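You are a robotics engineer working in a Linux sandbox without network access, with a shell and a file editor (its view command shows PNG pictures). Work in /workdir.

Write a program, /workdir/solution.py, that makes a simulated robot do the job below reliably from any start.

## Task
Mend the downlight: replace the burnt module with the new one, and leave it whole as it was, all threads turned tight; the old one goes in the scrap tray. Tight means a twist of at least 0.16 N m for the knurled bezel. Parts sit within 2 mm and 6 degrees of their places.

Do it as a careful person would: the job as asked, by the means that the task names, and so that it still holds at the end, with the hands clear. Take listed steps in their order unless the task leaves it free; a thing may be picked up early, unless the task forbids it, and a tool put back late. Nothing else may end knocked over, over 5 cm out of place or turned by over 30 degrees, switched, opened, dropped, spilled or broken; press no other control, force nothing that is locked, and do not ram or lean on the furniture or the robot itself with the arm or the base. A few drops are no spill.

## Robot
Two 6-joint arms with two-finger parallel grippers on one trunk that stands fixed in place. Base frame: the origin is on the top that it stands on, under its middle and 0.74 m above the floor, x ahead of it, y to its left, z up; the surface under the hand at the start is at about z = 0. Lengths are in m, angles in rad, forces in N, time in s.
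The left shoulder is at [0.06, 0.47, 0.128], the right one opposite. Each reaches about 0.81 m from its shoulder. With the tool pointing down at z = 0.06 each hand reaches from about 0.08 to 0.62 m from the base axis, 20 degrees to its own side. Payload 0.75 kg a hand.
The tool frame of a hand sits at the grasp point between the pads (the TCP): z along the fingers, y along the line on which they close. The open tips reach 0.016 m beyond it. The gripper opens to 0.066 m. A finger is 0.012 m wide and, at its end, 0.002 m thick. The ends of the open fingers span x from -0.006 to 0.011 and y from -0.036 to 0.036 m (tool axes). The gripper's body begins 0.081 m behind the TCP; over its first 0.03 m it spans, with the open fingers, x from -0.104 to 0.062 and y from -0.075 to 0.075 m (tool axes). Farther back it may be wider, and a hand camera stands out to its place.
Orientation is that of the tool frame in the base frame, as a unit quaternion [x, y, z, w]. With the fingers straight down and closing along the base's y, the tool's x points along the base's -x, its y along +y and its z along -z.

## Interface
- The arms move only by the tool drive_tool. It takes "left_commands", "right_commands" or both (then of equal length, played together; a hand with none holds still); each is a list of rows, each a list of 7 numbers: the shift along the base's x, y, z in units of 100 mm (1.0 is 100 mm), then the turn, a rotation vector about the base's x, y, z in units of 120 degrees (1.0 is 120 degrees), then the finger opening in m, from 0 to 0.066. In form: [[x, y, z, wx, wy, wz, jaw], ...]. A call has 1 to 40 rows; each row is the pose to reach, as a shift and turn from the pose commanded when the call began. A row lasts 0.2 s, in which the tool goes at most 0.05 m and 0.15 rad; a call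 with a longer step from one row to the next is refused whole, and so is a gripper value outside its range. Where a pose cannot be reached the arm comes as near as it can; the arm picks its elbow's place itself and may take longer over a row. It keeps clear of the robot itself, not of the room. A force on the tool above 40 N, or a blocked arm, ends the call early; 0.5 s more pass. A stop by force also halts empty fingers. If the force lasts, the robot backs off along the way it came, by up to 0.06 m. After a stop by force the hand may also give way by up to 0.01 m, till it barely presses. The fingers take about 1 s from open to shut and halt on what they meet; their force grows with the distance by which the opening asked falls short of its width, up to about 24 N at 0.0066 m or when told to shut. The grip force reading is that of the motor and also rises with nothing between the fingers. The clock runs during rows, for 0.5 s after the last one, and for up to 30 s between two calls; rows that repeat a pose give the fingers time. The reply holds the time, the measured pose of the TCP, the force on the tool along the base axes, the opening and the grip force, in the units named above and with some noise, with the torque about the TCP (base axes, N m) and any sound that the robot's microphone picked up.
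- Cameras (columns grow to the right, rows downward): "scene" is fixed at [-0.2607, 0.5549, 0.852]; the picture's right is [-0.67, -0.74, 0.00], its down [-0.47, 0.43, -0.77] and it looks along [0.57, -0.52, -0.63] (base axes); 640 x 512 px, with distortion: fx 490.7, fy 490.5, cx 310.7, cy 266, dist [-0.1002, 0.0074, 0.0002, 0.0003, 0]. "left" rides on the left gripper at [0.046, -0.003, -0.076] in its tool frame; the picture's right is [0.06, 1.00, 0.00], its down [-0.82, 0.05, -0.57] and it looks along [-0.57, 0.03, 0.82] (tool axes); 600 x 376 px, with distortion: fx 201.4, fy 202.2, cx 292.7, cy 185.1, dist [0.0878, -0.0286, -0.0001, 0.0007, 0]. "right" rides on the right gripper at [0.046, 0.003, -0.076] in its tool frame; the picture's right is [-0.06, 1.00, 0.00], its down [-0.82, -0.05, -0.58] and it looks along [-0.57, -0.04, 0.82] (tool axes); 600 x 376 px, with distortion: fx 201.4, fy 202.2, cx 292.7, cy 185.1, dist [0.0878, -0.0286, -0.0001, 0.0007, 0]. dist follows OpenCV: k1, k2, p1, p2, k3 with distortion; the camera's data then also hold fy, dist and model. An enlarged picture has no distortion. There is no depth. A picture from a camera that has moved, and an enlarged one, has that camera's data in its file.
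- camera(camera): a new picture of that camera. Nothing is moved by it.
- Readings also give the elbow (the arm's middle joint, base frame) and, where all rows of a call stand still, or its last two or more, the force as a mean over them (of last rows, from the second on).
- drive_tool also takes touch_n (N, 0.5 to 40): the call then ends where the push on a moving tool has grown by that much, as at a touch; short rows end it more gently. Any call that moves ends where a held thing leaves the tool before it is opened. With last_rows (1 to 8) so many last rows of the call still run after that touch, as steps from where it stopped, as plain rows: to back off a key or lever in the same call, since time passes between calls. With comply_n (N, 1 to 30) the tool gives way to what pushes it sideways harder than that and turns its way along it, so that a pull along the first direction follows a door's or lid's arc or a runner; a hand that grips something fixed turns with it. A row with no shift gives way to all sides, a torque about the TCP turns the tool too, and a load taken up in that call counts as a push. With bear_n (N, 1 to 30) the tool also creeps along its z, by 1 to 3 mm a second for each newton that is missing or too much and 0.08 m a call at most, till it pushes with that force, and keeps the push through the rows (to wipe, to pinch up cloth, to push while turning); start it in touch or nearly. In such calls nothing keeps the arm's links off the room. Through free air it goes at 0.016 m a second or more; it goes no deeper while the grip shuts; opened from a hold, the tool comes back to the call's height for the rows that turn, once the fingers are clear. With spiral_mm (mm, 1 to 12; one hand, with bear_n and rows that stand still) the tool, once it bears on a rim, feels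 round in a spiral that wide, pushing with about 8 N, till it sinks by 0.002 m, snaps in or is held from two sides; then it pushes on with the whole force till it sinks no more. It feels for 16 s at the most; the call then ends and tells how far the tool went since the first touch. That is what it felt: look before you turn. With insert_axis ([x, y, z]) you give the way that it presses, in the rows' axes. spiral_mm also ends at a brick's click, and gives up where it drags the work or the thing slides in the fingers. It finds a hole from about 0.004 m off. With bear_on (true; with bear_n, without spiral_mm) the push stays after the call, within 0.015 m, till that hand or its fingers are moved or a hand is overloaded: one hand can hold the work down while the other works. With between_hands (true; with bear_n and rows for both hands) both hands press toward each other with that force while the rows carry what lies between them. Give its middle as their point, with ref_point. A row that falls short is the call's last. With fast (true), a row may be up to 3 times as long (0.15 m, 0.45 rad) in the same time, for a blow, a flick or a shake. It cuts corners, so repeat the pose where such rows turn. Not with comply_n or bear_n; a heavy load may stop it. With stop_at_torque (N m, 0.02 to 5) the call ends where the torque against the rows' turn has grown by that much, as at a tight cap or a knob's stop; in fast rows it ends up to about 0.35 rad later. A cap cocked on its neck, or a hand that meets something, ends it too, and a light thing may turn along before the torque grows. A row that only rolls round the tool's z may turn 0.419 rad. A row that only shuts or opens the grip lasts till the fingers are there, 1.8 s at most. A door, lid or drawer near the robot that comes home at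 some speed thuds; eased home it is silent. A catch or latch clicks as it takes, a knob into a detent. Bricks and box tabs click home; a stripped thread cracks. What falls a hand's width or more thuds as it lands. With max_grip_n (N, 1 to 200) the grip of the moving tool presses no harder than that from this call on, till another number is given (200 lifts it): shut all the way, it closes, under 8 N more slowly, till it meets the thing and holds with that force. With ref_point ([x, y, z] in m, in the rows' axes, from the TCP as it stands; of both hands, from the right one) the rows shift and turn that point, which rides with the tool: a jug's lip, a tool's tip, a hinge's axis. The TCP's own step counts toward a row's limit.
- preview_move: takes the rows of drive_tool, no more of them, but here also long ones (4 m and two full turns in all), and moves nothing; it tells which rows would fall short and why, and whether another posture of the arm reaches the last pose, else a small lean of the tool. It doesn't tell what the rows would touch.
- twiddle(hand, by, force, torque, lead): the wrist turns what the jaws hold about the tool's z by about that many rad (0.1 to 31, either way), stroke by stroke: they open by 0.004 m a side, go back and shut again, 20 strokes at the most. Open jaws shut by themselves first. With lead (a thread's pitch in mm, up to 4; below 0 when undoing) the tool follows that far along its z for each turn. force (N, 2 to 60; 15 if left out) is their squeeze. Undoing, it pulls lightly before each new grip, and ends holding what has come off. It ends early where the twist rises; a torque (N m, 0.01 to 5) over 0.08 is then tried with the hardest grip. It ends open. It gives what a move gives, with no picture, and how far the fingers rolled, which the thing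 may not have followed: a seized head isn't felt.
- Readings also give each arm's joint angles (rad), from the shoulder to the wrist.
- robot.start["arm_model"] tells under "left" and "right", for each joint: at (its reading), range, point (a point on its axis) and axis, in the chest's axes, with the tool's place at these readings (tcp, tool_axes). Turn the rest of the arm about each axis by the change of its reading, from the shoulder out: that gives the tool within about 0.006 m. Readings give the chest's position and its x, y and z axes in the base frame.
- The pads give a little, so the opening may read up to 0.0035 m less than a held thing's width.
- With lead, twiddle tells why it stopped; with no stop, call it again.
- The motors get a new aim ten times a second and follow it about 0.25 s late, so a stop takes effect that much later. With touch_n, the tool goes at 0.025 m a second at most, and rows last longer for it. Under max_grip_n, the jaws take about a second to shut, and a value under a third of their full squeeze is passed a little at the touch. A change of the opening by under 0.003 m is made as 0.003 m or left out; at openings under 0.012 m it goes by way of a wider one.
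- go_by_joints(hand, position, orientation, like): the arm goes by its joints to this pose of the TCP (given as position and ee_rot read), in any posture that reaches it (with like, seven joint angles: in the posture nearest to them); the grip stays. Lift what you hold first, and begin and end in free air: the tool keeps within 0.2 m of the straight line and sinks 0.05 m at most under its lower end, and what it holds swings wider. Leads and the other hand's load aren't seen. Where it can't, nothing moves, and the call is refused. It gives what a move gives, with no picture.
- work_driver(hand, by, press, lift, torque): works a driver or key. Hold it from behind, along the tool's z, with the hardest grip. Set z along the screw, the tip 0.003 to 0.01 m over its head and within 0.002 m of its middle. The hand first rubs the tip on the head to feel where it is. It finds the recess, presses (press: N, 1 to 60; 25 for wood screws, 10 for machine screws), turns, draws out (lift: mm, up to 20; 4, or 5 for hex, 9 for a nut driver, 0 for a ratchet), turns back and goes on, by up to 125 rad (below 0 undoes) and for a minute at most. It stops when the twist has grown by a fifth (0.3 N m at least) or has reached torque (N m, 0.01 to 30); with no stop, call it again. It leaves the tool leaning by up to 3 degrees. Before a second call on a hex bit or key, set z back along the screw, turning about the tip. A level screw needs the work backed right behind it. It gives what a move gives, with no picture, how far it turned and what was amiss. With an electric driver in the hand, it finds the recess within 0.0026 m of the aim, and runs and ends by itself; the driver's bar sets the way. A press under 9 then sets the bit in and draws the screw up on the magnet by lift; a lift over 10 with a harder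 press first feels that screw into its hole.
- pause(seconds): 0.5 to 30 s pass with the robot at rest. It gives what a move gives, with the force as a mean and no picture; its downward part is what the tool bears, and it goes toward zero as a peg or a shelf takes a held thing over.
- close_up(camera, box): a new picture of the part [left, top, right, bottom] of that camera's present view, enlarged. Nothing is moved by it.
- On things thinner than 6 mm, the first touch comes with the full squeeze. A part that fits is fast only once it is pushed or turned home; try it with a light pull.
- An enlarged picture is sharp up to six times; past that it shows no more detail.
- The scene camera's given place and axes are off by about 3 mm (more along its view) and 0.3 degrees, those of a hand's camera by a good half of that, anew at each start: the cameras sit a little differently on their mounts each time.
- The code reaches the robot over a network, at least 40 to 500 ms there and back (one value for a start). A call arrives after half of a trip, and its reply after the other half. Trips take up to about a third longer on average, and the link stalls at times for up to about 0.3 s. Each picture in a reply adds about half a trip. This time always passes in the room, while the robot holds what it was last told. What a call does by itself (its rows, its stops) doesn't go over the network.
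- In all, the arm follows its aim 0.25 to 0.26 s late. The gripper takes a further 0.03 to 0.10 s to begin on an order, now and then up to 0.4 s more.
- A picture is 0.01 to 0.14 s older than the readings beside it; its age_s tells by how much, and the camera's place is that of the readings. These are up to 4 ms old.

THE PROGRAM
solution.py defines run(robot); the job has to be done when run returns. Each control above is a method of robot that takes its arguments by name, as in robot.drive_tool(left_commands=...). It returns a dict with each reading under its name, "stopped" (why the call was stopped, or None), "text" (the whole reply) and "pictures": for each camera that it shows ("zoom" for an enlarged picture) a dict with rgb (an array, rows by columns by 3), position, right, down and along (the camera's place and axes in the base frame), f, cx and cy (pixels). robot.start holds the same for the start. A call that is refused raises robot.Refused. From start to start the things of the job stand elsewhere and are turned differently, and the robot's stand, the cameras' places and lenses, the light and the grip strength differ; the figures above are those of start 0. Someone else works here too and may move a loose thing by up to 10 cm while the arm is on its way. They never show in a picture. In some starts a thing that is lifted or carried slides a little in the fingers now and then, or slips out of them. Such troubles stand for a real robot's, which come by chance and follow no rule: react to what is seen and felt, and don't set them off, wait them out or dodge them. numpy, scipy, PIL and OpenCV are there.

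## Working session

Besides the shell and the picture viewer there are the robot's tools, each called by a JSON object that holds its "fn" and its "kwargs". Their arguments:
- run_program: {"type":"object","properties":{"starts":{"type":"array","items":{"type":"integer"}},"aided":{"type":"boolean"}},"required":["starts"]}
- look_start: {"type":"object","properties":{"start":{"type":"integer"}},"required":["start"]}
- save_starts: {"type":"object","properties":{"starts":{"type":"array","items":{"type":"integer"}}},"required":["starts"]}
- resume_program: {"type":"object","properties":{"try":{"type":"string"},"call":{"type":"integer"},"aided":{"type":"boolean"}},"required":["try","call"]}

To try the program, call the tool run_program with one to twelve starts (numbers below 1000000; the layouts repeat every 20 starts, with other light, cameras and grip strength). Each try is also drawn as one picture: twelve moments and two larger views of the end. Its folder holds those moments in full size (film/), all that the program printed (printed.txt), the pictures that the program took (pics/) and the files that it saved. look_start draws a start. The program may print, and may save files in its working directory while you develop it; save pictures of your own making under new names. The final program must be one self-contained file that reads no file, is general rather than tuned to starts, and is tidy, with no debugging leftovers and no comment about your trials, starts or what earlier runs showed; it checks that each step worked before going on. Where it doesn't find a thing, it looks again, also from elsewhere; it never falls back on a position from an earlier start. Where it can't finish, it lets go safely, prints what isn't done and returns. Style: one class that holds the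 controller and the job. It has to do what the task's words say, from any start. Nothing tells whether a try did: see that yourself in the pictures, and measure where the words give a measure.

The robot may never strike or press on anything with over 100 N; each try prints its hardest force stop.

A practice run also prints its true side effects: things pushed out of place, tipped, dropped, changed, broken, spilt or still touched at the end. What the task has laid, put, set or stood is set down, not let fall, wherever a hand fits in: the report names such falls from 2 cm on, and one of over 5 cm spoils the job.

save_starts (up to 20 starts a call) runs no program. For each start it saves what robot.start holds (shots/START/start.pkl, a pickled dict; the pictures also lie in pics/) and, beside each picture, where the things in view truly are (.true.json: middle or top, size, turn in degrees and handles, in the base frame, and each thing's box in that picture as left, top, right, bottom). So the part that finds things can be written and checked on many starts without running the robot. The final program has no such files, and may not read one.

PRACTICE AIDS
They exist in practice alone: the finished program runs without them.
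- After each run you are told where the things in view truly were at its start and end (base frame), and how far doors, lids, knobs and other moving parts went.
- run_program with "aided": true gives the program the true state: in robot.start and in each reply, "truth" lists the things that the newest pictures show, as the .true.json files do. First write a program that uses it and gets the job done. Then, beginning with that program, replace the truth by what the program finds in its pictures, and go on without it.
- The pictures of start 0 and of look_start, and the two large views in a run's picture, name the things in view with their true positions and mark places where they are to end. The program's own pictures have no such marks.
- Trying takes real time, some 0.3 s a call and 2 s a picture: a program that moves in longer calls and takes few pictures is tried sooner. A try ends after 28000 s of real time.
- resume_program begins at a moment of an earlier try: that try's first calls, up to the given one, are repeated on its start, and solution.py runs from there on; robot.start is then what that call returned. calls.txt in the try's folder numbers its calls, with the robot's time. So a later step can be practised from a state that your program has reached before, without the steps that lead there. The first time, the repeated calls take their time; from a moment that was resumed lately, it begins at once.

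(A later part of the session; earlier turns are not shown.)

```bash
cd /workdir; cat src/c_ctl.py
```

```text
class Mender:
    """Drives both arms and does the job. A step that goes wrong raises RuntimeError."""

    def __init__(self, robot):
        self.robot = robot
        self.state = dict(robot.start)
        self.lenses = dict(robot.start["pictures"])
        self.arms = {side: self.make_arm(side) for side in ("left", "right")}
        self.worker = None  # the arm that works at the lamp
        self.jig = self.tray = None
        self.places = {}  # the pose of each single part whose place is known
        self.lost_at = np.array([0.3, 0, 0])  # where a missing part is looked for first
        self.tried = []  # tool poses of the grasps tried since the last one that held
        self.bare = []  # places where a hand has looked for a part in vain since then
        self.lenient = False  # whether a whole search has been in vain since then
        self.calibrated, self.screwed, self.tight = False, True, False

    # ------------------------------------------------------------ readings

    def make_arm(self, side):
        model = self.state["arm_model"][side]
        chest = pose_of(self.state["chest position"], self.state["chest axes"])
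        signs = MIRROR if side == "left" else np.ones(6)
        arm = SimpleNamespace(
            side=side, signs=signs, zero=np.array(model["at"])[JOINTS] * signs,
            points=place(chest, np.array(model["point"])[JOINTS]),
            axes=unit(np.array(model["axis"])[JOINTS] @ chest[:3, :3].T) * signs[:, None],
            tool=chest @ pose_of(model["tcp"], model["tool_axes"]),
            slack=np.zeros(6), jaw=OPEN, part=None, held=None)
        self.uncalibrate(arm)
        arm.shoulder, arm.q = arm.points[1], arm.zero.copy()
        arm.mount = inv(arm.tool) @ camera_pose(self.lenses[side])
        arm.aim = inverse(arm, tool_pose(place(arm.tool, PADS) + 0.008 * UP, heading_of(arm.tool)), arm.q)
        return arm

    def uncalibrate(self, arm):
        arm.errors, arm.doubt = np.zeros(len(ARM_ERRORS)), np.diag(ARM_ERRORS ** 2)

    def ask(self, control, **arguments):
        try:
            reply = getattr(self.robot, control)(**arguments)
        except self.robot.Refused as refusal:
            raise RuntimeError(f"the robot refused: {refusal}") from refusal
        self.state.update(reply)
        for side, arm in self.arms.items():
            if side + "_position" in reply:
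                pose = frame(reply[side + "_position"], Rotation.from_quat(reply[side + "_ee_rot"]).as_rotvec())
                arm.q = inverse(arm, pose, np.array(reply[side + "_joint angles"])[JOINTS] * arm.signs)
        return reply

    def hand(self, arm):
        return true_tool(arm, arm.q, arm.errors)

    def tip(self, arm):
        """The point of the tool that is steered: the held part's foot, or else the pads."""
        return arm.held[:3, 3] if arm.part else PADS

    def other(self, arm):
        return self.arms["left" if arm.side == "right" else "right"]

    def push(self, arm):
        """The upward force on a hand."""
        return self.state[arm.side + "_contact_force"][2]

    def twist(self, arm):
        """The torque with which a hand screws in."""
        return self.state[arm.side + "_ft_torque"][2]

    def width(self, arm):
        return self.state[arm.side + "_grip_width"]

    def holds(self, arm, part):
        return abs(self.width(arm) - 2 * part.radius + 0.0015) < 0.004

    def holder(self):
        return next((arm for arm in self.arms.values() if arm.part), None)

    def bearing(self, arm, point):
        return np.arctan2(point[1] - arm.shoulder[1], point[0] - arm.shoulder[0])

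    def joints_for(self, arm, pose, near=None):
        """The joint readings at which the tool truly has this pose."""
        q = near
        if near is None:
            bearing = self.bearing(arm, pose[:3, 3])
            q = np.array([bearing, 0.1, 1.7, 0, 1.3, wrap(bearing - heading_of(pose))])
        for _ in range(2):
            q = inverse(arm, shifted(pose, -arm.errors[18:]), q, joint_offsets(arm, q, arm.errors))
        return q

    def reaches(self, arm, *poses):
        return all(is_easy(self.joints_for(arm, pose)) for pose in poses)

    # ------------------------------------------------------------ where things are

    def forget(self, *parts):
        for part in parts:
            for piece in pieces(part):
                self.places.pop(piece, None)

    def missing(self, doubted=()):
        """The parts that are neither in a hand nor at a known place that is not in doubt."""
        known = {*self.places, *(piece for arm in self.arms.values() for piece in pieces(arm.part))} - set(doubted)
        return [part for part in PARTS if known.isdisjoint(pieces(part))]

    def pile(self, point):
        """The parts that lie at a place, from the bottom up."""
        return [part for part in PARTS
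                if part in self.places and apart(middle_of(part, self.places[part]), point) < 0.02]

    def stack(self):
        return self.pile(self.jig[:3, 3])

    def uppermost(self, part):
        """What is to be taken first at a part's place, and its pose. A lens that sits in the reflector stays there."""
        part = LENS if part is PAIR else part
        *lower, top = self.pile(middle_of(part, self.places[part]))
        if top is LENS and REFLECTOR in lower and sits(self.places[LENS], pieces(PAIR, self.places[REFLECTOR])[LENS]):
            return PAIR, self.places[REFLECTOR]
        return top, self.places[top]

    def at_lamp(self, point):
        return apart(point, self.jig[:3, 3]) < 0.02

    def back(self):
        """The x beyond which unknown things stand on the bench, such as the leaflet with its drawings of the parts."""
        return self.jig[0, 3] + 0.07

    def levels(self, part, point):
        """The heights at which a part may stand at a place: on the lamp, on the bench or on a block of the jig."""
        if self.at_lamp(point):
            return np.arange(part.seat, part.entry, 0.013)
        return [0, BLOCK_HEIGHT] if apart(point, self.jig[:3, 3]) < 0.075 else [0]

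    def pin_turn(self, pose):
        """The least turn that brings a module's holes in line with the pins."""
        return wrap(yaw_of(self.jig) + np.pi / 2 - yaw_of(pose), np.pi)

    def seated(self, part):
        pose = self.places.get(part, np.eye(4))
        height = np.clip(pose[2, 3], TIGHT_HEIGHT, part.seat) if part is BEZEL else part.seat
        return sits(pose, shifted(self.jig, UP * height)) and (part is not NEW or abs(self.pin_turn(pose)) < 0.08)

    def in_order(self):
        """Whether all that is on the lamp may stay there."""
        return all(part is proper and self.seated(part) for part, proper in zip(self.stack(), MENDED))

    def is_due(self, part):
        return self.in_order() and MENDED[len(self.stack())] in pieces(part)

    def scrapped(self):
        if self.tray is None or BURNT not in self.places:
            return False
        return (np.abs(place(inv(self.tray), middle_of(BURNT, self.places[BURNT]))) < (0.045, 0.06, 0.03)).all()

    def obstacles(self, but=None, lamp=NEW.entry):
        """Posts (x, y, top, radius) that stand for the jig, the lamp up to some height, the tray and the parts."""
        shapes = [(self.jig, [UP * lamp], 0.026), (self.jig, patch([0.011], [0.039], BLOCK_HEIGHT), 0.015),
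                  (self.jig, patch([0.02], [0.015, 0.045], 0.009), 0.028)]
        if self.tray is not None:
            shapes += [(self.tray, border(0.053, 0.068, 0.035), 0.012), (self.tray, [UP * TRAY_FLOOR], 0.04)]
        posts = [(*point, radius) for pose, points, radius in shapes for point in place(pose, points)]
        return np.array(posts + [post_of(part, pose) for part, pose in self.places.items() if part not in pieces(but)])

    # ------------------------------------------------------------ moving

    def drive(self, arm, aims, **options):
        """Play joint aims as rows, keeping track of the aim and of each joint's slack; tells if a stop ended it."""
        aims = [aim for a, b in zip([arm.aim, *aims], aims) for aim in short_steps(arm, a, b)]
        for first in range(0, len(aims), 40):
            path, before = np.array([arm.aim, *aims[first:first + 40]]), arm.q
            start, *poses = (forward(arm, aim)[0] for aim in path)
            rows = [[*(pose - start)[:3, 3] * 10, *turn_of(pose @ inv(start)) / np.radians(120), arm.jaw]
                    for pose in poses]
            reply = self.ask("drive_tool", **{arm.side + "_commands": np.array(rows).tolist()}, **options)
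            moved = arm.q - before
            if reply["stopped"]:
                path = np.concatenate([np.linspace(a, b, 20) for a, b in zip(path, path[1:])])
                path = path[:norm(path - (arm.aim + moved), axis=1).argmin() + 1]
            if len(rows) == 1:
                slack = np.clip(arm.slack + path[-1] - arm.aim - moved, -PLAY, PLAY)
                arm.slack = np.where(np.abs(moved) > 0.003, np.sign(moved) * PLAY, slack)
            else:
                for step in np.diff(path, axis=0):
                    arm.slack = np.clip(arm.slack + step, -PLAY, PLAY)
            arm.aim = path[-1]
            lag = twist_of(inv(forward(arm, arm.q)[0]) @ forward(arm, arm.aim)[0])
            if (reply["stopped"] and not options) or norm(lag[:3]) > 0.06 or norm(lag[3:]) > 0.25:
                raise RuntimeError(reply["stopped"] or f"the {arm.side} arm does not get where it is sent")
            if reply["stopped"]:
                return True
        return False

    def halt(self, arm):
        """Aim an arm at the place where it is, since a stop may have left its aim elsewhere."""
        arm.aim, arm.slack = arm.q - SAG, np.zeros(6)
        pose = forward(arm, arm.aim)[0]
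        with suppress(RuntimeError):
            self.ask("go_by_joints", hand=arm.side, position=pose[:3, 3].tolist(),
                     orientation=Rotation.from_matrix(pose[:3, :3]).as_quat().tolist(),
                     like=np.insert(arm.aim * arm.signs, 2, 0).tolist())

    def follow(self, arm, path):
        """Lead the joints along a path, with each aim ahead of its joint by the joint's play."""
        aims, slack, last = [], arm.slack, arm.q
        for q in path:
            slack, last = np.clip(slack + 4 * (q - last), -PLAY, PLAY), q
            aims.append(arm.aim + q - arm.q + slack - arm.slack)
        self.drive(arm, aims)

    def travel(self, arm, goal, raised=None):
        """Go straight to a tool pose, unless that stretches the wrist out; raised lifts each pose of the way."""
        start, end = self.hand(arm), self.joints_for(arm, goal)
        end[5] = np.clip(wrap(end[5]), -ROLL_LIMIT - 0.2, ROLL_LIMIT + 0.2)
        shift, tilt = (goal - start)[:3, 3], swing(start[:3, 2], goal[:3, 2])
        swept = max(norm(tilt), abs(end[0] - arm.q[0])) + abs(end[5] - arm.q[5])
        count = int(max(norm(shift) / (0.02 if arm.part else 0.03), swept / 0.11)) + 1
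        path, q = [], arm.q
        for share in np.arange(1, count + 1) / count:
            pose = frame(turn=tilt * share) @ start
            pose[:3, 3] = start[:3, 3] + shift * share
            q = self.joints_for(arm, pose, q)
            path.append(np.r_[q[:5], arm.q[5] + (end[5] - arm.q[5]) * share])
        if min(q[4] for q in path) < 0.25 < end[4]:
            path = np.linspace(arm.q, end, count + 1)[1:]
        if raised:
            path = [self.joints_for(arm, raised(true_tool(arm, q, arm.errors)), q) for q in path]
        self.follow(arm, path)

    def hop(self, arm, goal, spare=0.0):
        """Go to a tool pose, rising over whatever stands in the way, with some height to spare."""
        start, posts, points = self.hand(arm), self.obstacles(lamp=BEZEL.seat + BEZEL.height), hull(OPEN)
        if arm.part:
            rims = [ring(arm.part.radius, z) for z in (0, arm.part.height)]
            posts, points = self.obstacles(), np.vstack([hull(2 * arm.part.radius), place(arm.held, np.vstack(rims))])

        def raised(pose):
            slopes = [end[2, 3] - apart(pose[:3, 3], end[:3, 3]) - pose[2, 3] for end in (start, goal)]
            outside = place(pose, points)
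            needed = max(lift(outside, posts, 0.015, 1) + 0.015, (0.02 if arm.part else 0.06) - outside[:, 2].min())
            return shifted(pose, UP * max(spare + needed, *slopes))

        if apart(start[:3, 3], goal[:3, 3]) > 0.015 or start[:3, 2] @ goal[:3, 2] < 0.95:
            if raised(start)[2, 3] > start[2, 3] + 0.003:
                self.travel(arm, raised(start))
            self.travel(arm, goal, raised)
            if raised(goal)[2, 3] < goal[2, 3] + 0.003:
                return
        self.travel(arm, goal)

    def rise(self, arm, by):
        self.travel(arm, shifted(self.hand(arm), UP * by))

    def rest(self, arm):
        """Take a hand out of the way, to its own side."""
        goal = tool_pose((0.27, arm.shoulder[1], 0.26), 0)
        if apart(self.hand(arm)[:3, 3], goal[:3, 3]) > 0.05:
            if self.hand(arm)[2, 3] < 0.14:
                self.rise(arm, 0.15 - self.hand(arm)[2, 3])
            self.travel(arm, goal)

    def nudge(self, arm, shift, turn):
        """Shift the tip by a little while turning the tool, allowing for the play in the joints."""
        pose, jac = forward(arm, arm.q)
        effect = jac[:3] - np.cross(pose[:3, :3] @ self.tip(arm), jac[3:].T).T
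        aim, aim_jac = forward(arm, arm.aim)
        free = -0.8 * (PLAY + arm.slack), 0.8 * (PLAY - arm.slack)
        order = np.r_[0, 0, 0, turn]
        for gain in [1] + [0.8] * 7:
            turns = np.linalg.solve(aim_jac, order)
            order[:3] += gain * (shift - effect @ (turns - np.clip(turns, *free)))
        order[:3] *= min(1, 0.04 / (norm(order[:3]) + 1e-9))
        self.drive(arm, [inverse(arm, frame(aim[:3, 3] + order[:3], turn) @ frame(turn=turn_of(aim)), arm.aim)])

    def miss(self, arm, goal):
        """The shift of the tip, and the turn if it is worth making, that take the tool to a pose."""
        hand = self.hand(arm)
        turn = turn_of(goal @ inv(hand))
        return place(goal, self.tip(arm)) - place(hand, self.tip(arm)), turn * (norm(turn) > 0.01)

    def settle(self, arm, goal, within):
        """Nudge the tool until its tip is where it would be at a pose."""
        for _ in range(12):
            shift, turn = self.miss(arm, goal)
            level = abs(shift[2]) < 0.0015
            if level and norm(shift[:2]) < within and norm(turn) < 0.02:
                return
            self.nudge(arm, shift * (0.8, 0.8, 0 if level else 0.6), 0.5 * turn)
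        if norm(self.miss(arm, goal)[0]) > 0.004:
            raise RuntimeError("the hand does not get to its place")

    def creep(self, arm, goal, pace=0.004):
        """Go up or down to a tool pose until there or until something is met; tells how far short it is."""
        shift, turn = self.miss(arm, goal)
        way, free, stalls = np.sign(shift[2]), None, 0
        for _ in range(40):
            left = way * shift[2]
            if left < 0.001 or stalls > 3:
                break
            step, steer = min(pace, left), stalls < 2
            self.nudge(arm, np.r_[shift[:2] * steer, way * step], 0.6 * turn * steer)
            shift, turn = self.miss(arm, goal)
            stalls = stalls + 1 if left - way * shift[2] < 0.6 * step else 0
            against = -way * self.push(arm)
            if free is not None and against - free > (4 if stalls else 10):
                break
            if free is None or not stalls:
                free = against
        return way * shift[2]

    def roll(self, arm, angle, pace=0.4, **options):
        """Turn the last joint alone; a positive angle screws a thread in."""
        count = int(abs(angle) / pace) + 1
        return self.drive(arm, [arm.aim + np.eye(6)[5] * angle * k / count for k in range(1, count + 1)], **options)

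    def grip(self, arm, opening):
        arm.jaw = opening
        self.drive(arm, [arm.aim])

    # ------------------------------------------------------------ looking

    def look(self, camera, centre=None, radius=0.0):
        """A view from a camera: the whole picture, or enlarged round a ball."""
        lens, arm = self.lenses[camera], self.arms.get(camera)
        if centre is None:
            picture = self.ask("camera", camera=camera)["pictures"][camera]
        else:
            pose = true_camera(arm, arm.q, arm.errors) if arm else camera_pose(lens)
            corners = place(inv(pose), centre) + radius * np.vstack([np.eye(3), -np.eye(3)])
            pixels, size = project(lens, corners), np.array(np.shape(lens["rgb"])[1::-1])
            half = size * np.clip((np.ptp(pixels, axis=0) / size).max(), 1 / 6, 1) / 2
            middle = np.clip((pixels.min(0) + pixels.max(0)) / 2, half, size - half)
            box = np.r_[middle - half, middle + half].round().astype(int).tolist()
            picture = self.ask("close_up", camera=camera, box=box)["pictures"]["zoom"]
        pose = camera_pose(picture)
        if arm:
            arm.q = inverse(arm, pose @ inv(arm.mount), arm.q)
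            pose = true_camera(arm, arm.q, arm.errors)
        return make_view(picture, pose)

    def correct(self, arm, view, found, known, leeway):
        """Correct an arm's model by a thing that it sees, whose pose is known within some leeway.

        Gives the thing's pose as the corrected arm sees it, or None if the two don't agree."""
        seen, axes = inv(view.pose) @ found.pose, np.kron(np.eye(2), known[:3, :3])

        def misfit(errors):
            return axes @ twist_of(inv(true_camera(arm, arm.q, errors) @ seen) @ known)

        errors, noise = arm.errors, 2 * axes @ found.spread @ axes.T + np.diag(np.square(leeway))
        for _ in range(3):
            miss = misfit(errors)
            jac = np.stack([(misfit(errors + 1e-5 * e) - miss) / 1e-5 for e in np.eye(len(errors))], 1)
            weight, miss = inv(jac @ arm.doubt @ jac.T + noise), miss + jac @ (arm.errors - errors)
            gain = arm.doubt @ jac.T @ weight
            errors = arm.errors - gain @ miss
        if miss @ weight @ miss > 80:
            return None
        arm.errors, arm.doubt = errors, arm.doubt - gain @ jac @ arm.doubt
        return true_camera(arm, arm.q, errors) @ seen

    def grounded(self, camera, view, found):
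        """The pose of a part that is seen on the bench. Lying free and seen from close by, it corrects the arm."""
        part, pose, posts = found.part, found.pose, self.obstacles()
        base = base_of(part, pose)
        if norm(base - view.pose[:3, 3]) > 0.22:
            return stood(part, pose, base * LEVEL + UP * min(self.levels(part, base), key=lambda z: abs(z - base[2])))
        if found.share < 0.7 or (apart(posts[:, :2], base[:2]) - posts[:, 3]).min() < part.radius:
            return pose
        leeway = (1, 1, 4e-4, 4e-3, 4e-3, 1) if abs(pose[2, 2]) > 0.7 else (1, 1, 3e-3, 1, 1, 1)
        corrected = self.correct(self.arms[camera], view, found, rested(part, pose), leeway)
        return pose if corrected is None else rested(part, corrected)

    def sight(self, camera, point, reach=0.02):
        """Look closely at a place, and note which part is uppermost there and how it lies; gives that part, if any."""
        pile = self.pile(point)
        candidates = [(part, point * LEVEL + UP * z) for part in self.missing(pile) for z in self.levels(part, point)]
        if not candidates:
            return None
        middle = np.mean([foot + UP * part.height / 2 for part, foot in candidates], 0)
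        view = self.look(camera, middle, max(size_of(part) for part, _ in candidates) + reach)
        vague = camera != "scene" and not (self.calibrated and camera == self.worker.side)
        found = recognise(view, candidates, reach, 0.1 if vague else 0.012 if camera == "scene" else 0.025)
        if not found or found.score < (FAINT if (pile or self.lenient) and point[0] < self.back() else CLEAR):
            return None
        top = post_of(found.part, found.pose)[2]
        self.forget(*(part for part in pile
                      if part.entry >= found.part.entry or post_of(part, self.places[part])[2] > top))
        pose = found.pose if self.at_lamp(point) else self.grounded(camera, view, found)
        self.places.update(pieces(found.part, pose))
        return found.part

    def review(self):
        """See what is on top of the lamp, from three sides if need be, and that the lens shows in the bezel."""
        arm, middle = self.worker, self.jig[:3, 3]
        self.rest(self.other(arm))
        arm.jaw, height = OPEN, 0.17 if BEZEL in self.missing() else 0.13
        for turn in 0, 0.8, -0.8:
            self.hop(arm, tool_pose(middle + height * UP, self.bearing(arm, middle) + turn, LEAN))
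            if self.sight(arm.side, middle, 0.012):
                break
        else:
            self.forget(*self.stack())
        if self.seated(BEZEL) and self.seated(LENS):
            if shows(self.look(arm.side), "pale", middle + ring(0.01, LENS.seat + LENS.height)).mean() < 0.5:
                self.forget(LENS)

    def viewpoints(self, cameras):
        """Cameras to search with: first as they stand, then with the hands out of the way and at other places."""
        yield from cameras
        if self.holder():
            return
        if self.calibrated:
            self.review()
        arms = sorted(self.arms.values(), key=lambda arm: apart(arm.shoulder, self.lost_at))
        for arm in arms:
            self.rest(arm)
        yield "scene"
        for arm in arms:
            inward = -np.sign(arm.shoulder[1])
            for bearing in sorted(inward * np.array([-0.7, 0, 0.7, 1.2]),
                                  key=lambda bearing: abs(bearing - self.bearing(arm, self.lost_at))):
                point = place(frame(arm.shoulder * LEVEL, UP * bearing), (0.3, 0, 0.24))
                self.travel(arm, tool_pose(point, bearing, -0.1))
                yield arm.side
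            self.rest(arm)

    def locate(self, thing, *cameras):
        """The rough pose of the lamp or the tray."""
        for camera in self.viewpoints(cameras):
            pose = search(self.look(camera), thing)
            if pose is not None:
                return pose
        raise RuntimeError(f"the {thing.name} is nowhere to be seen")

    def scan(self, camera, part):
        """Look closely at the likeliest places that show a part's colours, until some missing part turns up."""
        posts = self.obstacles(lamp=BEZEL.seat + BEZEL.height)
        points = leads(self.look(camera), part, posts[posts[:, 2] > TRAY_FLOOR], self.lost_at)
        points = (point for point in points if sum(apart(point, bare) < 0.04 for bare in self.bare) < 2)
        return any(self.sight(camera, point, 0.03) for point in islice(points, 3))

    def find(self):
        """Find one of the missing parts."""
        missing = self.missing()
        for camera in self.viewpoints(["scene", *self.arms]):
            if self.missing() != missing or self.scan(camera, missing[0]):
                return
        self.bare, self.lenient = [], True
        raise RuntimeError(f"the {missing[0].name} is nowhere to be seen")

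    def inspect(self, arm, part, guess):
        """The pose of a part that should be close to a guessed one, or pitched from it, if it is seen so."""
        middle, across = middle_of(part, guess), self.hand(arm)[:3, 1]
        guesses = [frame(middle, across * pitch) @ frame(-middle) @ guess for pitch in (0, 0.15, -0.15, 0.3, -0.3)]
        found = best_of(measure(self.look(arm.side, middle, size_of(part) + 0.008), part, guesses, 0.012))
        return found and found.pose

    def check_hold(self, arm):
        """Measure how the part lies in the hand."""
        part, guess = arm.part, self.hand(arm) @ arm.held
        pose = self.inspect(arm, part, guess) if self.holds(arm, part) else None
        if pose is None or norm(middle_of(part, pose) - middle_of(part, guess)) > 0.008:
            raise RuntimeError(f"the {part.name} is not in the hand as it should be")
        arm.held = inv(self.hand(arm)) @ pose
```

```bash
cd /workdir; cat src/b_vision.py
```

```text
# ---------------------------------------------------------------- pictures

BENCH = np.array([92.0, 134.0, 108.0])  # pictures are balanced so that the bench has this colour


def camera_pose(picture):
    return pose_of(picture["position"], [picture["right"], picture["down"], picture["along"]])


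def project(lens, points):
    """Pixels of points given in the camera's frame."""
    depth = np.maximum(points[..., 2], 1e-3)
    x, y = points[..., 0] / depth, points[..., 1] / depth
    if lens.get("dist") is not None:
        r2 = np.minimum(x * x + y * y, 2.5)
        bend = 1 + lens["dist"][0] * r2 + lens["dist"][1] * r2 * r2
        x, y = x * bend, y * bend
    return np.stack([lens["f"] * x + lens["cx"], lens.get("fy", lens["f"]) * y + lens["cy"]], -1)


def make_view(picture, pose):
    """A colour-balanced picture with a soft mask for each colour that matters."""
    image = cv2.GaussianBlur(np.asarray(picture["rgb"], np.float32), (0, 0), 0.7)
    r, g, b = cv2.split(image)
    bench = (g > 1.2 * r) & (g > 1.1 * b) & (g > 50)
    if bench.mean() > 0.01:
        image *= (BENCH / np.median(image[bench], axis=0)).astype(np.float32)
    r, g, b = cv2.split(image)
    light = (r + g + b) / 3
    scale = light + 15
    green = ramp((g - np.maximum(r, b)) / scale, 0.06, 0.14) * ramp(light, 35, 50)
    blue = ramp((b - np.maximum(r, g)) / scale, 0.15, 0.35) * ramp(b, 40, 60)
    yellow = ramp((np.minimum(r, g) - b) / scale, 0.42, 0.6)
    red = ramp((r - g) / scale, 0.4, 0.7)
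    brown = ramp((r - b) / scale, 0.18, 0.3) * (1 - yellow) * (1 - red)
    grey = (1 - green) * (1 - blue) * (1 - yellow) * (1 - red) * (1 - brown)
    masks = dict(green=green, blue=blue, yellow=yellow, red=red, brown=brown, any=np.ones_like(light),
                 dim=ramp(light, 85, 65) * (1 - blue) * (1 - brown) * (1 - red),
                 dark=grey * ramp(light, 75, 55), pale=grey * ramp(light, 55, 75))
    return SimpleNamespace(lens=picture, pose=pose, image=image, light=light, masks=masks)


def shrunk(view, factor):
    """A view with fewer pixels."""
    lens = view.lens
    return make_view(dict(rgb=cv2.resize(view.image, None, fx=factor, fy=factor, interpolation=cv2.INTER_AREA),
                          f=lens["f"] * factor, fy=lens.get("fy", lens["f"]) * factor, dist=lens.get("dist"),
                          cx=(lens["cx"] + 0.5) * factor - 0.5, cy=(lens["cy"] + 0.5) * factor - 0.5), view.pose)


def mask(view, colours):
    if colours not in view.masks:
        view.masks[colours] = np.minimum(1, sum(view.masks[name] for name in colours.split()))
    return view.masks[colours]


def sample(image, pixels):
    flat = pixels.reshape(len(pixels), -1, 2).astype(np.float32)
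    values = cv2.remap(image, flat[..., 0], flat[..., 1], cv2.INTER_LINEAR, borderMode=cv2.BORDER_CONSTANT)
    return values.reshape(pixels.shape[:-1] + image.shape[2:])


# ---------------------------------------------------------------- outlines
# An edge is its points with their directions along it and outward. An outline is a list of
# (edge, colours inside, colours outside) in a thing's own frame, as seen from an eye in that frame.

SHADES = {"lighter": 1, "darker": -1}


def rim(radius, z, count=90, x=0):
    """A level circle."""
    angle = np.arange(count) * 2 * np.pi / count
    out = np.c_[np.cos(angle), np.sin(angle), 0 * angle]
    return out * radius + (x, 0, z), out[:, [1, 0, 2]] * (-1, 1, 0), out


def ring(radius, z, count=16):
    return rim(radius, z, count)[0]


def only(edge, keep):
    return tuple(part[keep] for part in edge)


def join(edges):
    return tuple(np.concatenate(part) for part in zip(*edges))


def mark(eye, edge, way, steep=0.2):
    """A rim on a face that looks up (way 1) or down (way -1), where it is seen steeply enough."""
    return only(edge, way * unit(eye - edge[0])[:, 2] > steep)


def crease(eye, radius, z, way):
    """The near side of the rim of such a face."""
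    edge = mark(eye, rim(radius, z), way, 0.1)
    return only(edge, (unit((eye - edge[0]) * LEVEL) * edge[2]).sum(1) > 0.15)


def turned(eye, *corners):
    """The silhouette of a round body whose convex profile has these corners (radius, z), from its foot up."""
    corners, edges = np.array(corners), []
    faces = np.vstack([(0, -1), unit(np.diff(corners, axis=0))[:, ::-1] * (1, -1), (0, 1)])
    for corner, below, above in zip(corners, faces, faces[1:]):
        points, along, out = rim(*corner)
        normals = np.array([out * face[0] + UP * face[1] for face in (below, above)])
        shown = (normals * (eye - points)).sum(2) > 0
        edges.append(only((points, along, normals.sum(0)), shown[0] != shown[1]))
    (radius, low), (_, high) = corners[corners[:, 0] == corners[:, 0].max()]
    if norm(eye[:2]) > radius:
        for way in -1, 1:
            angle = np.arctan2(eye[1], eye[0]) + way * np.arccos(radius / norm(eye[:2]))
            out = np.array([np.cos(angle), np.sin(angle), 0])
            edges.append(stretch(out * radius + UP * low, out * radius + UP * high, out, 0.0014))
    return join(edges)


def stretch(start, end, out, step=0.002):
    points = np.linspace(start, end, int(norm(end - start) / step) + 1)[1:-1]
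    return points, np.tile(unit(end - start), (len(points), 1)), np.tile(out, (len(points), 1))


def block(eye, low, high, rounding):
    """The silhouette of a box with rounded edges."""
    corners, edges = np.array([np.add(low, rounding), np.subtract(high, rounding)]), []
    for axis in range(3):
        a, b = (axis + 1) % 3, (axis + 2) % 3
        for i, j in np.ndindex(2, 2):
            ends, out = corners.copy(), np.zeros(3)
            ends[:, a], ends[:, b], out[a], out[b] = corners[i, a], corners[j, b], 2 * i - 1, 2 * j - 1
            faces = out * (eye - ends[0]) > rounding
            if faces[a] != faces[b]:
                across = unit(np.cross(ends[1] - ends[0], eye - ends[0]))
                across *= np.sign(across @ out)
                edges.append(stretch(*(ends + rounding * across), across))
    return join(edges)


def past_cylinder(edge, eye, radius, low, high):
    """What an upright cylinder leaves in sight of an edge."""
    points, ray = edge[0], eye - edge[0] + 1e-12
    span = np.sort(np.c_[low - points[:, 2], high - points[:, 2]] / ray[:, 2:], 1).clip(0, 1)
    nearest = -(points[:, :2] * ray[:, :2]).sum(1) / (ray[:, :2] ** 2).sum(1)
    nearest = np.clip(nearest, span[:, 0], span[:, 1])
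    return only(edge, (span[:, 1] <= span[:, 0]) | (apart(points + nearest[:, None] * ray, 0) > radius))


def past_box(edge, eye, low, high):
    """What a box leaves in sight of an edge."""
    a, b = ((corner - edge[0]) / (eye - edge[0] + 1e-12) for corner in (low, high))
    return only(edge, np.maximum(np.minimum(a, b).max(1), 0) >= np.minimum(np.maximum(a, b).min(1), 1))


def lamp_outline(eye):
    """The jig's plate and its two blue blocks, with the closed lamp between them."""
    blocks = [np.array([(-0.0221, y, 0.0063), (0.0221, y + 0.0232, BLOCK_HEIGHT)]) for y in (0.027, -0.0502)]
    corners = np.array([(1, 1, 1), (-1, 1, 1), (-1, -1, 1), (1, -1, 1)]) * (0.045, 0.07, 0.0085)
    plate = join([stretch(a, b, unit((a + b) * LEVEL)) for a, b in zip(corners, np.roll(corners, 1, 0))])
    for low, high in blocks:
        plate = past_box(plate, eye, low - 0.002, high + 0.002)
    jaws = join([block(eye, low, high, 0.00225) for low, high in blocks])
    bezel = turned(eye, (0.0287, 0.0485), (0.0287, 0.0987), (0.0273, 0.1))
    return [(past_cylinder(plate, eye, 0.031, 0, 0.105), "pale", "green"),
            (past_cylinder(only(jaws, jaws[0][:, 2] > 0.0115), eye, 0.031, 0, 0.105), "blue", "pale green"),
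            (only(bezel, bezel[0][:, 2] > 0.049), "dim", "lighter")]


def bezel_outline(eye):
    return [(turned(eye, (0.0287, 0), (0.0287, 0.0502), (0.0273, 0.0515)), "dim", "lighter"),
            (mark(eye, rim(0.019, 0.0515), 1), "any", "any"),
            (mark(eye, rim(0.0257, 0), -1), "any", "any")]


def grooves(eye, z):
    """The outermost dark ring on the lens."""
    return [(mark(eye, rim(0.01636, z), 1, 0.5), "any", "lighter"),
            (mark(eye, rim(0.01486, z), 1, 0.5), "any", "darker")]


def lens_outline(eye):
    disc = turned(eye, (0.0225, 0.005), (0.0225, 0.01175), (0.0213, 0.013))
    boss = turned(eye, (0.0165, 0), (0.0183, 0.002), (0.0183, 0.005))
    creases = [crease(eye, 0.0225, 0.01175, 1), crease(eye, 0.0225, 0.005, -1),
               crease(eye, 0.0165, 0, -1), past_cylinder(boss, eye, 0.0225, 0.0049, 0.013)]
    return [(past_cylinder(disc, eye, 0.0175, 0, 0.005), "pale", "green dark blue red"), (join(creases), "any", "any"),
            *grooves(eye, 0.013)]


def reflector_foot(eye):
    return join([crease(eye, 0.0225, 0, -1), mark(eye, rim(0.0134, 0), -1)])


def reflector_outline(eye):
    """It mirrors whatever is round it, so its edges have no colours of their own."""
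    mouth = [crease(eye, 0.0225, 0.018, 1), mark(eye, rim(0.0196, 0.018), 1), mark(eye, rim(0.0124, 0.0028), 1, 0.85)]
    return [(join([turned(eye, (0.0225, 0), (0.0225, 0.018)), reflector_foot(eye), *mouth]), "any", "any")]


def pair_outline(eye):
    """The lens on the reflector."""
    body = turned(eye, (0.0225, 0), (0.0225, 0.02475), (0.0213, 0.026))
    upper = body[0][:, 2] > 0.018
    return [(only(body, upper), "pale", "green dark blue red"),
            (join([only(body, ~upper), crease(eye, 0.0225, 0.02475, 1), reflector_foot(eye)]), "any", "any"),
            (crease(eye, 0.0225, 0.018, 1), "any", "darker"), *grooves(eye, 0.026)]


def module_outline(eye, body, surround, emitter):
    disc = past_cylinder(turned(eye, (0.0205, 0), (0.0205, 0.011)), eye, 0.0115, 0.011, 0.015)
    dome = past_cylinder(turned(eye, (0.012, 0.011), (0.012, 0.0129), (0.01, 0.015)), eye, 0.0205, 0, 0.0111)
    creases = [crease(eye, 0.0205, 0.011, 1), crease(eye, 0.0205, 0, -1), only(dome, dome[0][:, 2] > 0.012)]
    return [(disc, body, surround), (join(creases), "any", "any"), (mark(eye, rim(0.0085, 0.015), 1), emitter, body)]


def burnt_outline(eye):
    return module_outline(eye, "brown", "green blue yellow red dark pale", "dark pale")


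def new_outline(eye):
    dots = mark(eye, join([rim(0.00184, 0.0111, 16, x) for x in (-0.016, 0.016)]), 1)
    return module_outline(eye, "pale", "green dark blue red", "yellow") + [(dots, "yellow brown", "pale")]


# ---------------------------------------------------------------- the things of the job
# Each has its own frame, with the origin at the middle of its foot.

def patch(xs, ys, z):
    """A grid of points, mirrored into all four quarters."""
    return np.array([(a * x, b * y, z) for x in xs for y in ys for a in (-1, 1) for b in (-1, 1)])


def border(x, y, z):
    return np.vstack([patch([x], np.linspace(0.1, 0.9, 3) * y, z), patch(np.linspace(0.1, 0.9, 3) * x, [y], z)])


# Swatches are the colours that a thing shows at points of its frame; sure is how well they have to fit.
LAMP = SimpleNamespace(name="lamp", sure=0.3, swatches=[
    [("blue", patch([0.005, 0.017], [0.034, 0.044], BLOCK_HEIGHT))],
    [("dim", ring(0.024, 0.1))], [("pale", ring(0.008, 0.097))],
    [("pale dark blue", border(0.038, 0.063, 0.008))], [("green", border(0.058, 0.083, 0))]])
TRAY = SimpleNamespace(name="scrap tray", sure=0.17, swatches=[
    [("red", border(0.055, 0.07, 0.034)), ("green", border(0.065, 0.08, 0.034))],
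    [("not green", border(0.055, 0.07, 0.034))], [("not green", border(0.044, 0.059, 0))],
    [("not red", border(0.07, 0.085, 0.034))]])

# hold and waist: heights of the finger pads on a part that stands upright and on one that doesn't;
# entry and seat: heights of its foot as it meets the lamp and at home.
Part = namedtuple("Part", "name radius height hold waist entry seat colours outline")
BURNT = Part("burnt module", 0.0205, 0.015, 0.009, 0.0055, 0.068, 0.06, "brown", burnt_outline)
NEW = Part("new module", 0.0205, 0.015, 0.009, 0.0055, 0.068, 0.06, "pale yellow", new_outline)
REFLECTOR = Part("reflector", 0.0225, 0.018, 0.011, 0.009, 0.0755, 0.071, "pale dark", reflector_outline)
LENS = Part("lens", 0.0225, 0.013, 0.011, 0.009, 0.089, 0.084, "pale", lens_outline)
PAIR = Part("reflector with its lens", 0.0225, 0.026, 0.011, 0.011, 0.0755, 0.071, "pale dark", pair_outline)
BEZEL = Part("bezel", 0.0287, 0.0515, 0.027, 0.026, 0.097, 0.053, "dim", bezel_outline)
PARTS = BURNT, NEW, REFLECTOR, LENS, PAIR, BEZEL
MENDED = NEW, REFLECTOR, LENS, BEZEL


def pieces(part, pose=np.eye(4)):
    """The single parts that make up a part, with their poses."""
    return {REFLECTOR: pose, LENS: pose @ frame(UP * (LENS.seat - REFLECTOR.seat))} if part is PAIR else {part: pose}


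def sits(pose, home):
    """Whether a round part is at home, however it is turned about its axis."""
    off = inv(home) @ pose
    return norm(off[:2, 3]) < 0.0016 and abs(off[2, 3]) < 0.0013 and tilt_of(off) < 0.05


def size_of(part):
    """The radius of the ball that holds a part."""
    return np.hypot(part.radius, part.height / 2)


def middle_of(part, pose):
    return place(pose, UP * part.height / 2)


def rise_of(part, pose):
    """Half the height that a part takes up in a pose."""
    return part.radius * np.sin(tilt_of(pose)) + part.height / 2 * abs(pose[2, 2])


def base_of(part, pose):
    """The point on which a part stands in a pose."""
    return middle_of(part, pose) - UP * rise_of(part, pose)


def stood(part, pose, point):
    return shifted(pose, point - base_of(part, pose))


def rested(part, pose):
    """The nearest pose in which a part stands on the bench on an end, or lies there on its side."""
    axis = pose[:3, 2]
    turn = swing(axis, unit(axis * (UP if abs(axis[2]) > 0.7 else LEVEL)))
    return stood(part, frame(turn=turn) @ pose, middle_of(part, pose) * LEVEL)


def flipped(part, pose):
    return pose @ frame(UP * 2 * part.waist, (np.pi, 0, 0))


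def ways_to_lie(part, point, tilts):
    """Poses of a part at a point, tilted by some angles in degrees, to all sides."""
    return [stood(part, frame(turn=UP * yaw) @ frame(turn=(0, tilt, 0)), point) for tilt in np.radians(tilts)
            for yaw in np.linspace(0, 2 * np.pi, max(1, round(24 * np.sin(tilt))), endpoint=False)]


def at_rest(pose):
    """Whether a round part stands on an end or lies on its side."""
    return abs(np.sin(2 * tilt_of(pose))) < 0.25


# ---------------------------------------------------------------- searching

def grid(xs, ys, step):
    return np.array([(x, y, 0) for x in np.arange(*xs, step) for y in np.arange(*ys, step)])


def shows(view, colours, points):
    """How far points have some colours; outside the picture they have none."""
    if colours.startswith("not "):
        return 1 - shows(view, colours[4:], points)
    return sample(mask(view, colours), project(view.lens, place(inv(view.pose), points)))


def coverage(view, spots, *swatches):
    """For each spot, the share of the points round it at which all swatches (colours, points) hold together."""
    return np.concatenate([
        np.prod([shows(view, colours, some[:, None] + points) for colours, points in swatches], 0).mean(1)
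        for some in np.array_split(spots, len(spots) // 30000 + 1)])


def halo(view, radius, count=16):
    """A circle that faces the camera."""
    return ring(radius, 0, count) @ view.pose[:3, :3].T


def search(view, thing):
    """The pose on the bench at which a thing's swatches fit a picture best, if they fit well."""
    best, pose, spots = thing.sure, None, grid((0.0, 0.7), (-0.6, 0.6), 0.004)
    for yaw in np.arange(18) * np.pi / 18:
        turn, left, score = frame(turn=UP * yaw), spots, np.ones(len(spots))
        for swatch in thing.swatches:
            if len(left):
                score = score * coverage(view, left, *((colours, place(turn, points)) for colours, points in swatch))
                left, score = left[score > 0.05], score[score > 0.05]
        if len(left) and score.max() > best:
            top = (score > 0.9 * score.max()) & (apart(left, left[score.argmax()]) < 0.03)
            best, pose = score.max(), shifted(turn, left[top].mean(0))
    return pose


def leads(view, part, posts, near):
    """Places on the bench that show a blot of a part's colours apart from known posts, the likeliest first."""
    known = np.zeros_like(view.light)
    for x, y, top, radius in posts:
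        corners = place(inv(view.pose), np.vstack([ring(radius + 0.004, z) for z in (0, top)]) + (x, y, 0))
        if corners[:, 2].min() > 0.02:
            cv2.fillConvexPoly(known, cv2.convexHull(project(view.lens, corners).astype(np.int32)), 1)
    view.masks.update(known=known, wanted=mask(view, part.colours) * (1 - known))
    spots, size = grid((-0.05, 0.65), (-0.65, 0.65), 0.005) + UP * part.hold, size_of(part)
    score = coverage(view, spots, ("wanted", np.vstack([halo(view, share * part.radius, 8) for share in (0.3, 0.8)])))
    spots, score = np.vstack([spots[score > 0.1], UP]), np.r_[score[score > 0.1], 0]
    surround = halo(view, 1.2 * size + 0.005)
    score *= coverage(view, spots, ("green red known", surround), ("green red known", -surround)) ** 2
    score *= (score > 0.04) * np.exp(-apart(spots, near) / 0.3)
    while score.max() > 0:
        close = apart(spots, spots[score.argmax()])
        yield spots[(close < size) & (score > 0.8 * score.max())].mean(0) * LEVEL
        score[close < 2 * size] = 0


# ---------------------------------------------------------------- fitting

def drawn(view, seen, edge):
    """Those points of an edge that lie in the picture, their pixels and outward directions there."""
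    points, along, out = edge
    pixels, ahead, beside = project(view.lens, place(seen, [points, points + 1e-4 * along, points + 1e-4 * out]))
    normals = unit(ahead - pixels)[:, ::-1] * (1, -1)
    normals *= np.sign((normals * (beside - pixels)).sum(1))[:, None]
    return only((points, pixels, normals), ((pixels > 4) & (pixels < np.array(view.light.shape[::-1]) - 5)).all(1))


def belongs(view, inside, outside, inner, outer):
    """How well two sets of pixels show an edge's inside and outside; each is a function that picks from an image."""
    if outside in SHADES:
        return inner(mask(view, inside)) * ramp(SHADES[outside] * (outer(view.light) - inner(view.light)), 0, 8)
    return inner(mask(view, inside)) * outer(mask(view, outside))


def evidence(view, inside, outside, direction, border):
    """Where a picture shows edges of some colours whose outside lies in one of sixteen directions."""
    key = inside, outside, direction, border
    if key not in view.masks:
        angles = direction * np.pi / 8 + np.arange(4) * np.pi / 2
        inner, left, outer, right = (
            partial(cv2.warpAffine, M=np.c_[np.eye(2), 2.5 * np.array([np.cos(angle), np.sin(angle)])],
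                    dsize=view.light.shape[::-1], borderMode=cv2.BORDER_REPLICATE) for angle in angles)
        across, along = (norm(a(view.image) - b(view.image), axis=2) for a, b in ((inner, outer), (left, right)))
        shown = (0.3 + 0.7 * belongs(view, inside, outside, inner, outer)) * ramp(across - 1.5 * along, 3, 20)
        view.masks[key] = np.pad(shown, border)
    return view.masks[key]


def slide(view, pose, outline, reach):
    """Shift a pose level, by up to reach pixels, to where its outline fits best; also gives how well it does."""
    seen, votes, count = inv(view.pose) @ pose, np.zeros((2 * reach + 1,) * 2, np.float32), 10
    for edge, inside, outside in outline(inv(seen)[:3, 3]):
        _, pixels, normals = only(drawn(view, seen, edge), slice(None, None, 2))
        directions = np.round(np.arctan2(normals[:, 1], normals[:, 0]) * 8 / np.pi).astype(int) % 16
        for (x, y), direction in zip(pixels.round().astype(int), directions):
            votes += evidence(view, inside, outside, direction, reach)[y:y + len(votes), x:x + len(votes)]
        count += len(pixels)
    row, column = np.unravel_index(cv2.GaussianBlur(votes, (0, 0), 1).argmax(), votes.shape)
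    seen[:2, 3] += (np.array([column, row]) - reach) * seen[2, 3] / view.lens["f"]
    seen[:3, 3] *= np.clip((pose - view.pose)[2, 3] / (view.pose[2, :3] @ seen[:3, 3]), 0.8, 1.25)
    return view.pose @ seen, votes.max() / count


def match_edges(view, seen, outline, reach):
    """Look along each outline point's normal for the colour change that belongs there."""
    found = [(np.zeros((0, 3)), np.zeros((0, 2)), np.zeros((0, 2)), np.zeros(0))]
    steps = np.arange(-reach - 2, reach + 3.0)
    for edge, inside, outside in outline(inv(seen)[:3, 3]):
        points, pixels, normals = drawn(view, seen, edge)
        if not len(points):
            continue
        lines = pixels[:, None] + steps[:, None] * normals[:, None]
        colour = sample(view.image, lines)
        change = norm(colour[:, 2:] - colour[:, :-2], axis=2)
        before, here, after = change[:, :-2], change[:, 1:-1], change[:, 2:]
        inner, outer = partial(sample, pixels=lines[:, :-4]), partial(sample, pixels=lines[:, 4:])
        fits = belongs(view, inside, outside, inner, outer)
        weight = np.maximum(fits, 0.25) * ramp(here, 5, 16) * (here >= before) * (here >= after)
        best = np.arange(len(points)), (weight * np.sqrt(here) * np.exp(-0.5 * (steps[2:-2] / reach) ** 2)).argmax(1)
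        fine = 0.5 * (before - after)[best] / np.minimum((before + after - 2 * here)[best], -1e-6)
        offset = best[1] - reach + np.clip(fine, -0.5, 0.5)
        found.append((points, pixels + offset[:, None] * normals, normals, weight[best]))
    return join(found)


def fit(view, pose, outline, spread=(0.01,) * 3 + (0.1,) * 3, reaches=(12, 6, 3, 3)):
    """The pose that lays an outline on the picture's edges; spread is how well the guess is known."""
    guess, x, prior = inv(view.pose) @ pose, np.zeros(6), np.array(spread) ** -2.0

    def misfit(x):
        return ((project(view.lens, place(guess @ frame(x[:3], x[3:]), points)) - pixels) * normals).sum(1)

    for reach in reaches:
        points, pixels, normals, weight = match_edges(view, guess @ frame(x[:3], x[3:]), outline, reach)
        miss = misfit(x)
        jac = np.stack([(misfit(x + 1e-6 * e) - miss) / 1e-6 for e in np.eye(6)], 1)
        for scale in np.geomspace(reach / 2, max(0.5, reach / 8), 4):
            trust = weight / (1 + (miss / scale) ** 2) ** 2 / max(1, scale) ** 2
            certainty = jac.T @ (trust[:, None] * jac) + np.diag(prior)
            step = -np.linalg.solve(certainty, jac.T @ (trust * miss) + prior * x)
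            x, miss = x + step, miss + jac @ step
    good = ((np.abs(miss) < 1.2) * ramp(weight, 0, 0.5)).sum()
    return SimpleNamespace(pose=view.pose @ guess @ frame(x[:3], x[3:]), spread=inv(certainty),
                           share=good / max(120, len(miss)), score=good - 0.4 * len(miss))


def fit_part(view, pose, part):
    """Fit a part's outline; the new module is also turned to its two dots."""
    found = fit(view, pose, part.outline, reaches=(5, 4, 3, 3))
    if part is NEW:
        dots = shows(view, "yellow brown", place(found.pose, ring(0.016, 0.011, 120)))
        dots = sum(np.roll(dots[:60] + dots[60:], k) * (4 - abs(k)) for k in range(-3, 4))
        turn = frame(turn=UP * wrap(dots.argmax() * np.pi / 60, np.pi))
        found = fit(view, found.pose @ turn, part.outline, reaches=(4, 3))
    found.part = part
    return found


def best_of(fits, share=0.5):
    """The best of some fits, if it is good enough to be believed."""
    best = max(fits, key=lambda found: found.score, default=None)
    return best if best and best.share > share else None


def measure(view, part, guesses, reach):
    """Fits of a part's outline, from coarse to fine, to a place within reach of some guessed poses."""
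    scale = view.lens["f"] / norm((guesses[0] - view.pose)[:3, 3])
    factor = min(1, 1400 / scale)
    small = shrunk(view, factor)
    slid = [slide(small, pose, part.outline, int(reach * scale * factor)) for pose in guesses]
    slid.sort(key=itemgetter(1), reverse=True)
    rough = [fit(small, pose, part.outline, (0.005,) * 3 + (0.1,) * 3, (5, 4, 3)) for pose, _ in slid[:12]]
    return [fit_part(view, found.pose, part) for found in sorted(rough, key=lambda found: -found.score)[:4]]


def is_brown(view, found):
    points = ring(0.85 * found.part.radius, 0.4 * found.part.height, 32)
    return shows(view, "brown", place(found.pose, points)).mean() > 0.3


def recognise(view, candidates, reach, vagueness):
    """Which of some (part, point) is in a picture, and how it lies; the part would stand within reach of the point.

    Vagueness is by how much the camera's place may be off, as a share of its distance."""
    fits = []
    for tilts in [0, 180], [90], [15, 30, 45, 60, 75, 105, 120, 135, 150, 165]:
        for part, point in reversed(candidates):
            more, best = measure(view, part, ways_to_lie(part, point, tilts), reach), best_of(fits)
            more += [fit_part(view, flipped(part, found.pose), part) for found in more if found.share > 0.4]
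            if best and best.part is PAIR and part in pieces(PAIR):
                more.append(fit_part(view, pieces(PAIR, best.pose)[part], part))
            for found in more:
                off = base_of(part, found.pose) - point
                astray = max(abs(off[2]), apart(off, 0) - 1.5 * reach) - vagueness * norm(point - view.pose[:3, 3])
                found.score += 15 * at_rest(found.pose) - 1000 * abs(off[2]) - 4000 * max(0, astray)
            fits += [found for found in more if found.score > FAINT and is_brown(view, found) == (part is BURNT)]
        if any(found.score > 100 and found.share > 0.75 for found in fits):
            break
    return best_of(fits)


# ---------------------------------------------------------------- room

def hull(jaw):
    """Points on the outside of a gripper, in its tool frame."""
    fingers = [patch([0.008 + 0.1 * back], [jaw / 2 + 0.003 + 0.2 * back], 0.016 - back)
               for back in np.arange(0, 0.08, 0.015)]
    body = patch(np.linspace(0.012, 0.083, 4), [0.015, 0.045, 0.075], -0.081) - (0.021, 0, 0)
    bracket = [(x, y, z) for x, z in ((-0.112, -0.092), (-0.125, -0.118)) for y in (-0.03, 0, 0.03)]
    return np.vstack([*fingers, body, bracket])


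def post_of(part, pose):
    """A post (x, y, top, radius) that takes up the room of a part."""
    return *(middle_of(part, pose) + UP * rise_of(part, pose)), part.radius + 0.01 * np.sin(tilt_of(pose))


def lift(points, posts, margin, slope):
    """How far some points would have to rise to be over the bench and over posts with sloping sides."""
    gaps = np.maximum(0, apart(points[:, None, :2], posts[:, :2]) - posts[:, 3] - margin)
    return (np.maximum(0, (posts[:, 2] - slope * gaps).max(1)) - points[:, 2]).max()


def laying(part, axis):
    """How best to put down a part whose axis in the tool's frame is given.

    Gives a cost, which grows with the quarter turns still needed to right it, and the direction to point up."""
    options = []
    for quarters in 0, 1, -1, 2:
        up = place(frame(turn=(0, quarters * np.pi / 2, 0)), axis)
        if LEANS[0] < lean_of(up) < LEANS[1]:
            options.append(((lean_of(up) - LEAN) ** 2 + 3 * abs(quarters) * (part is not BURNT), up))
    return min(options, key=itemgetter(0))
```

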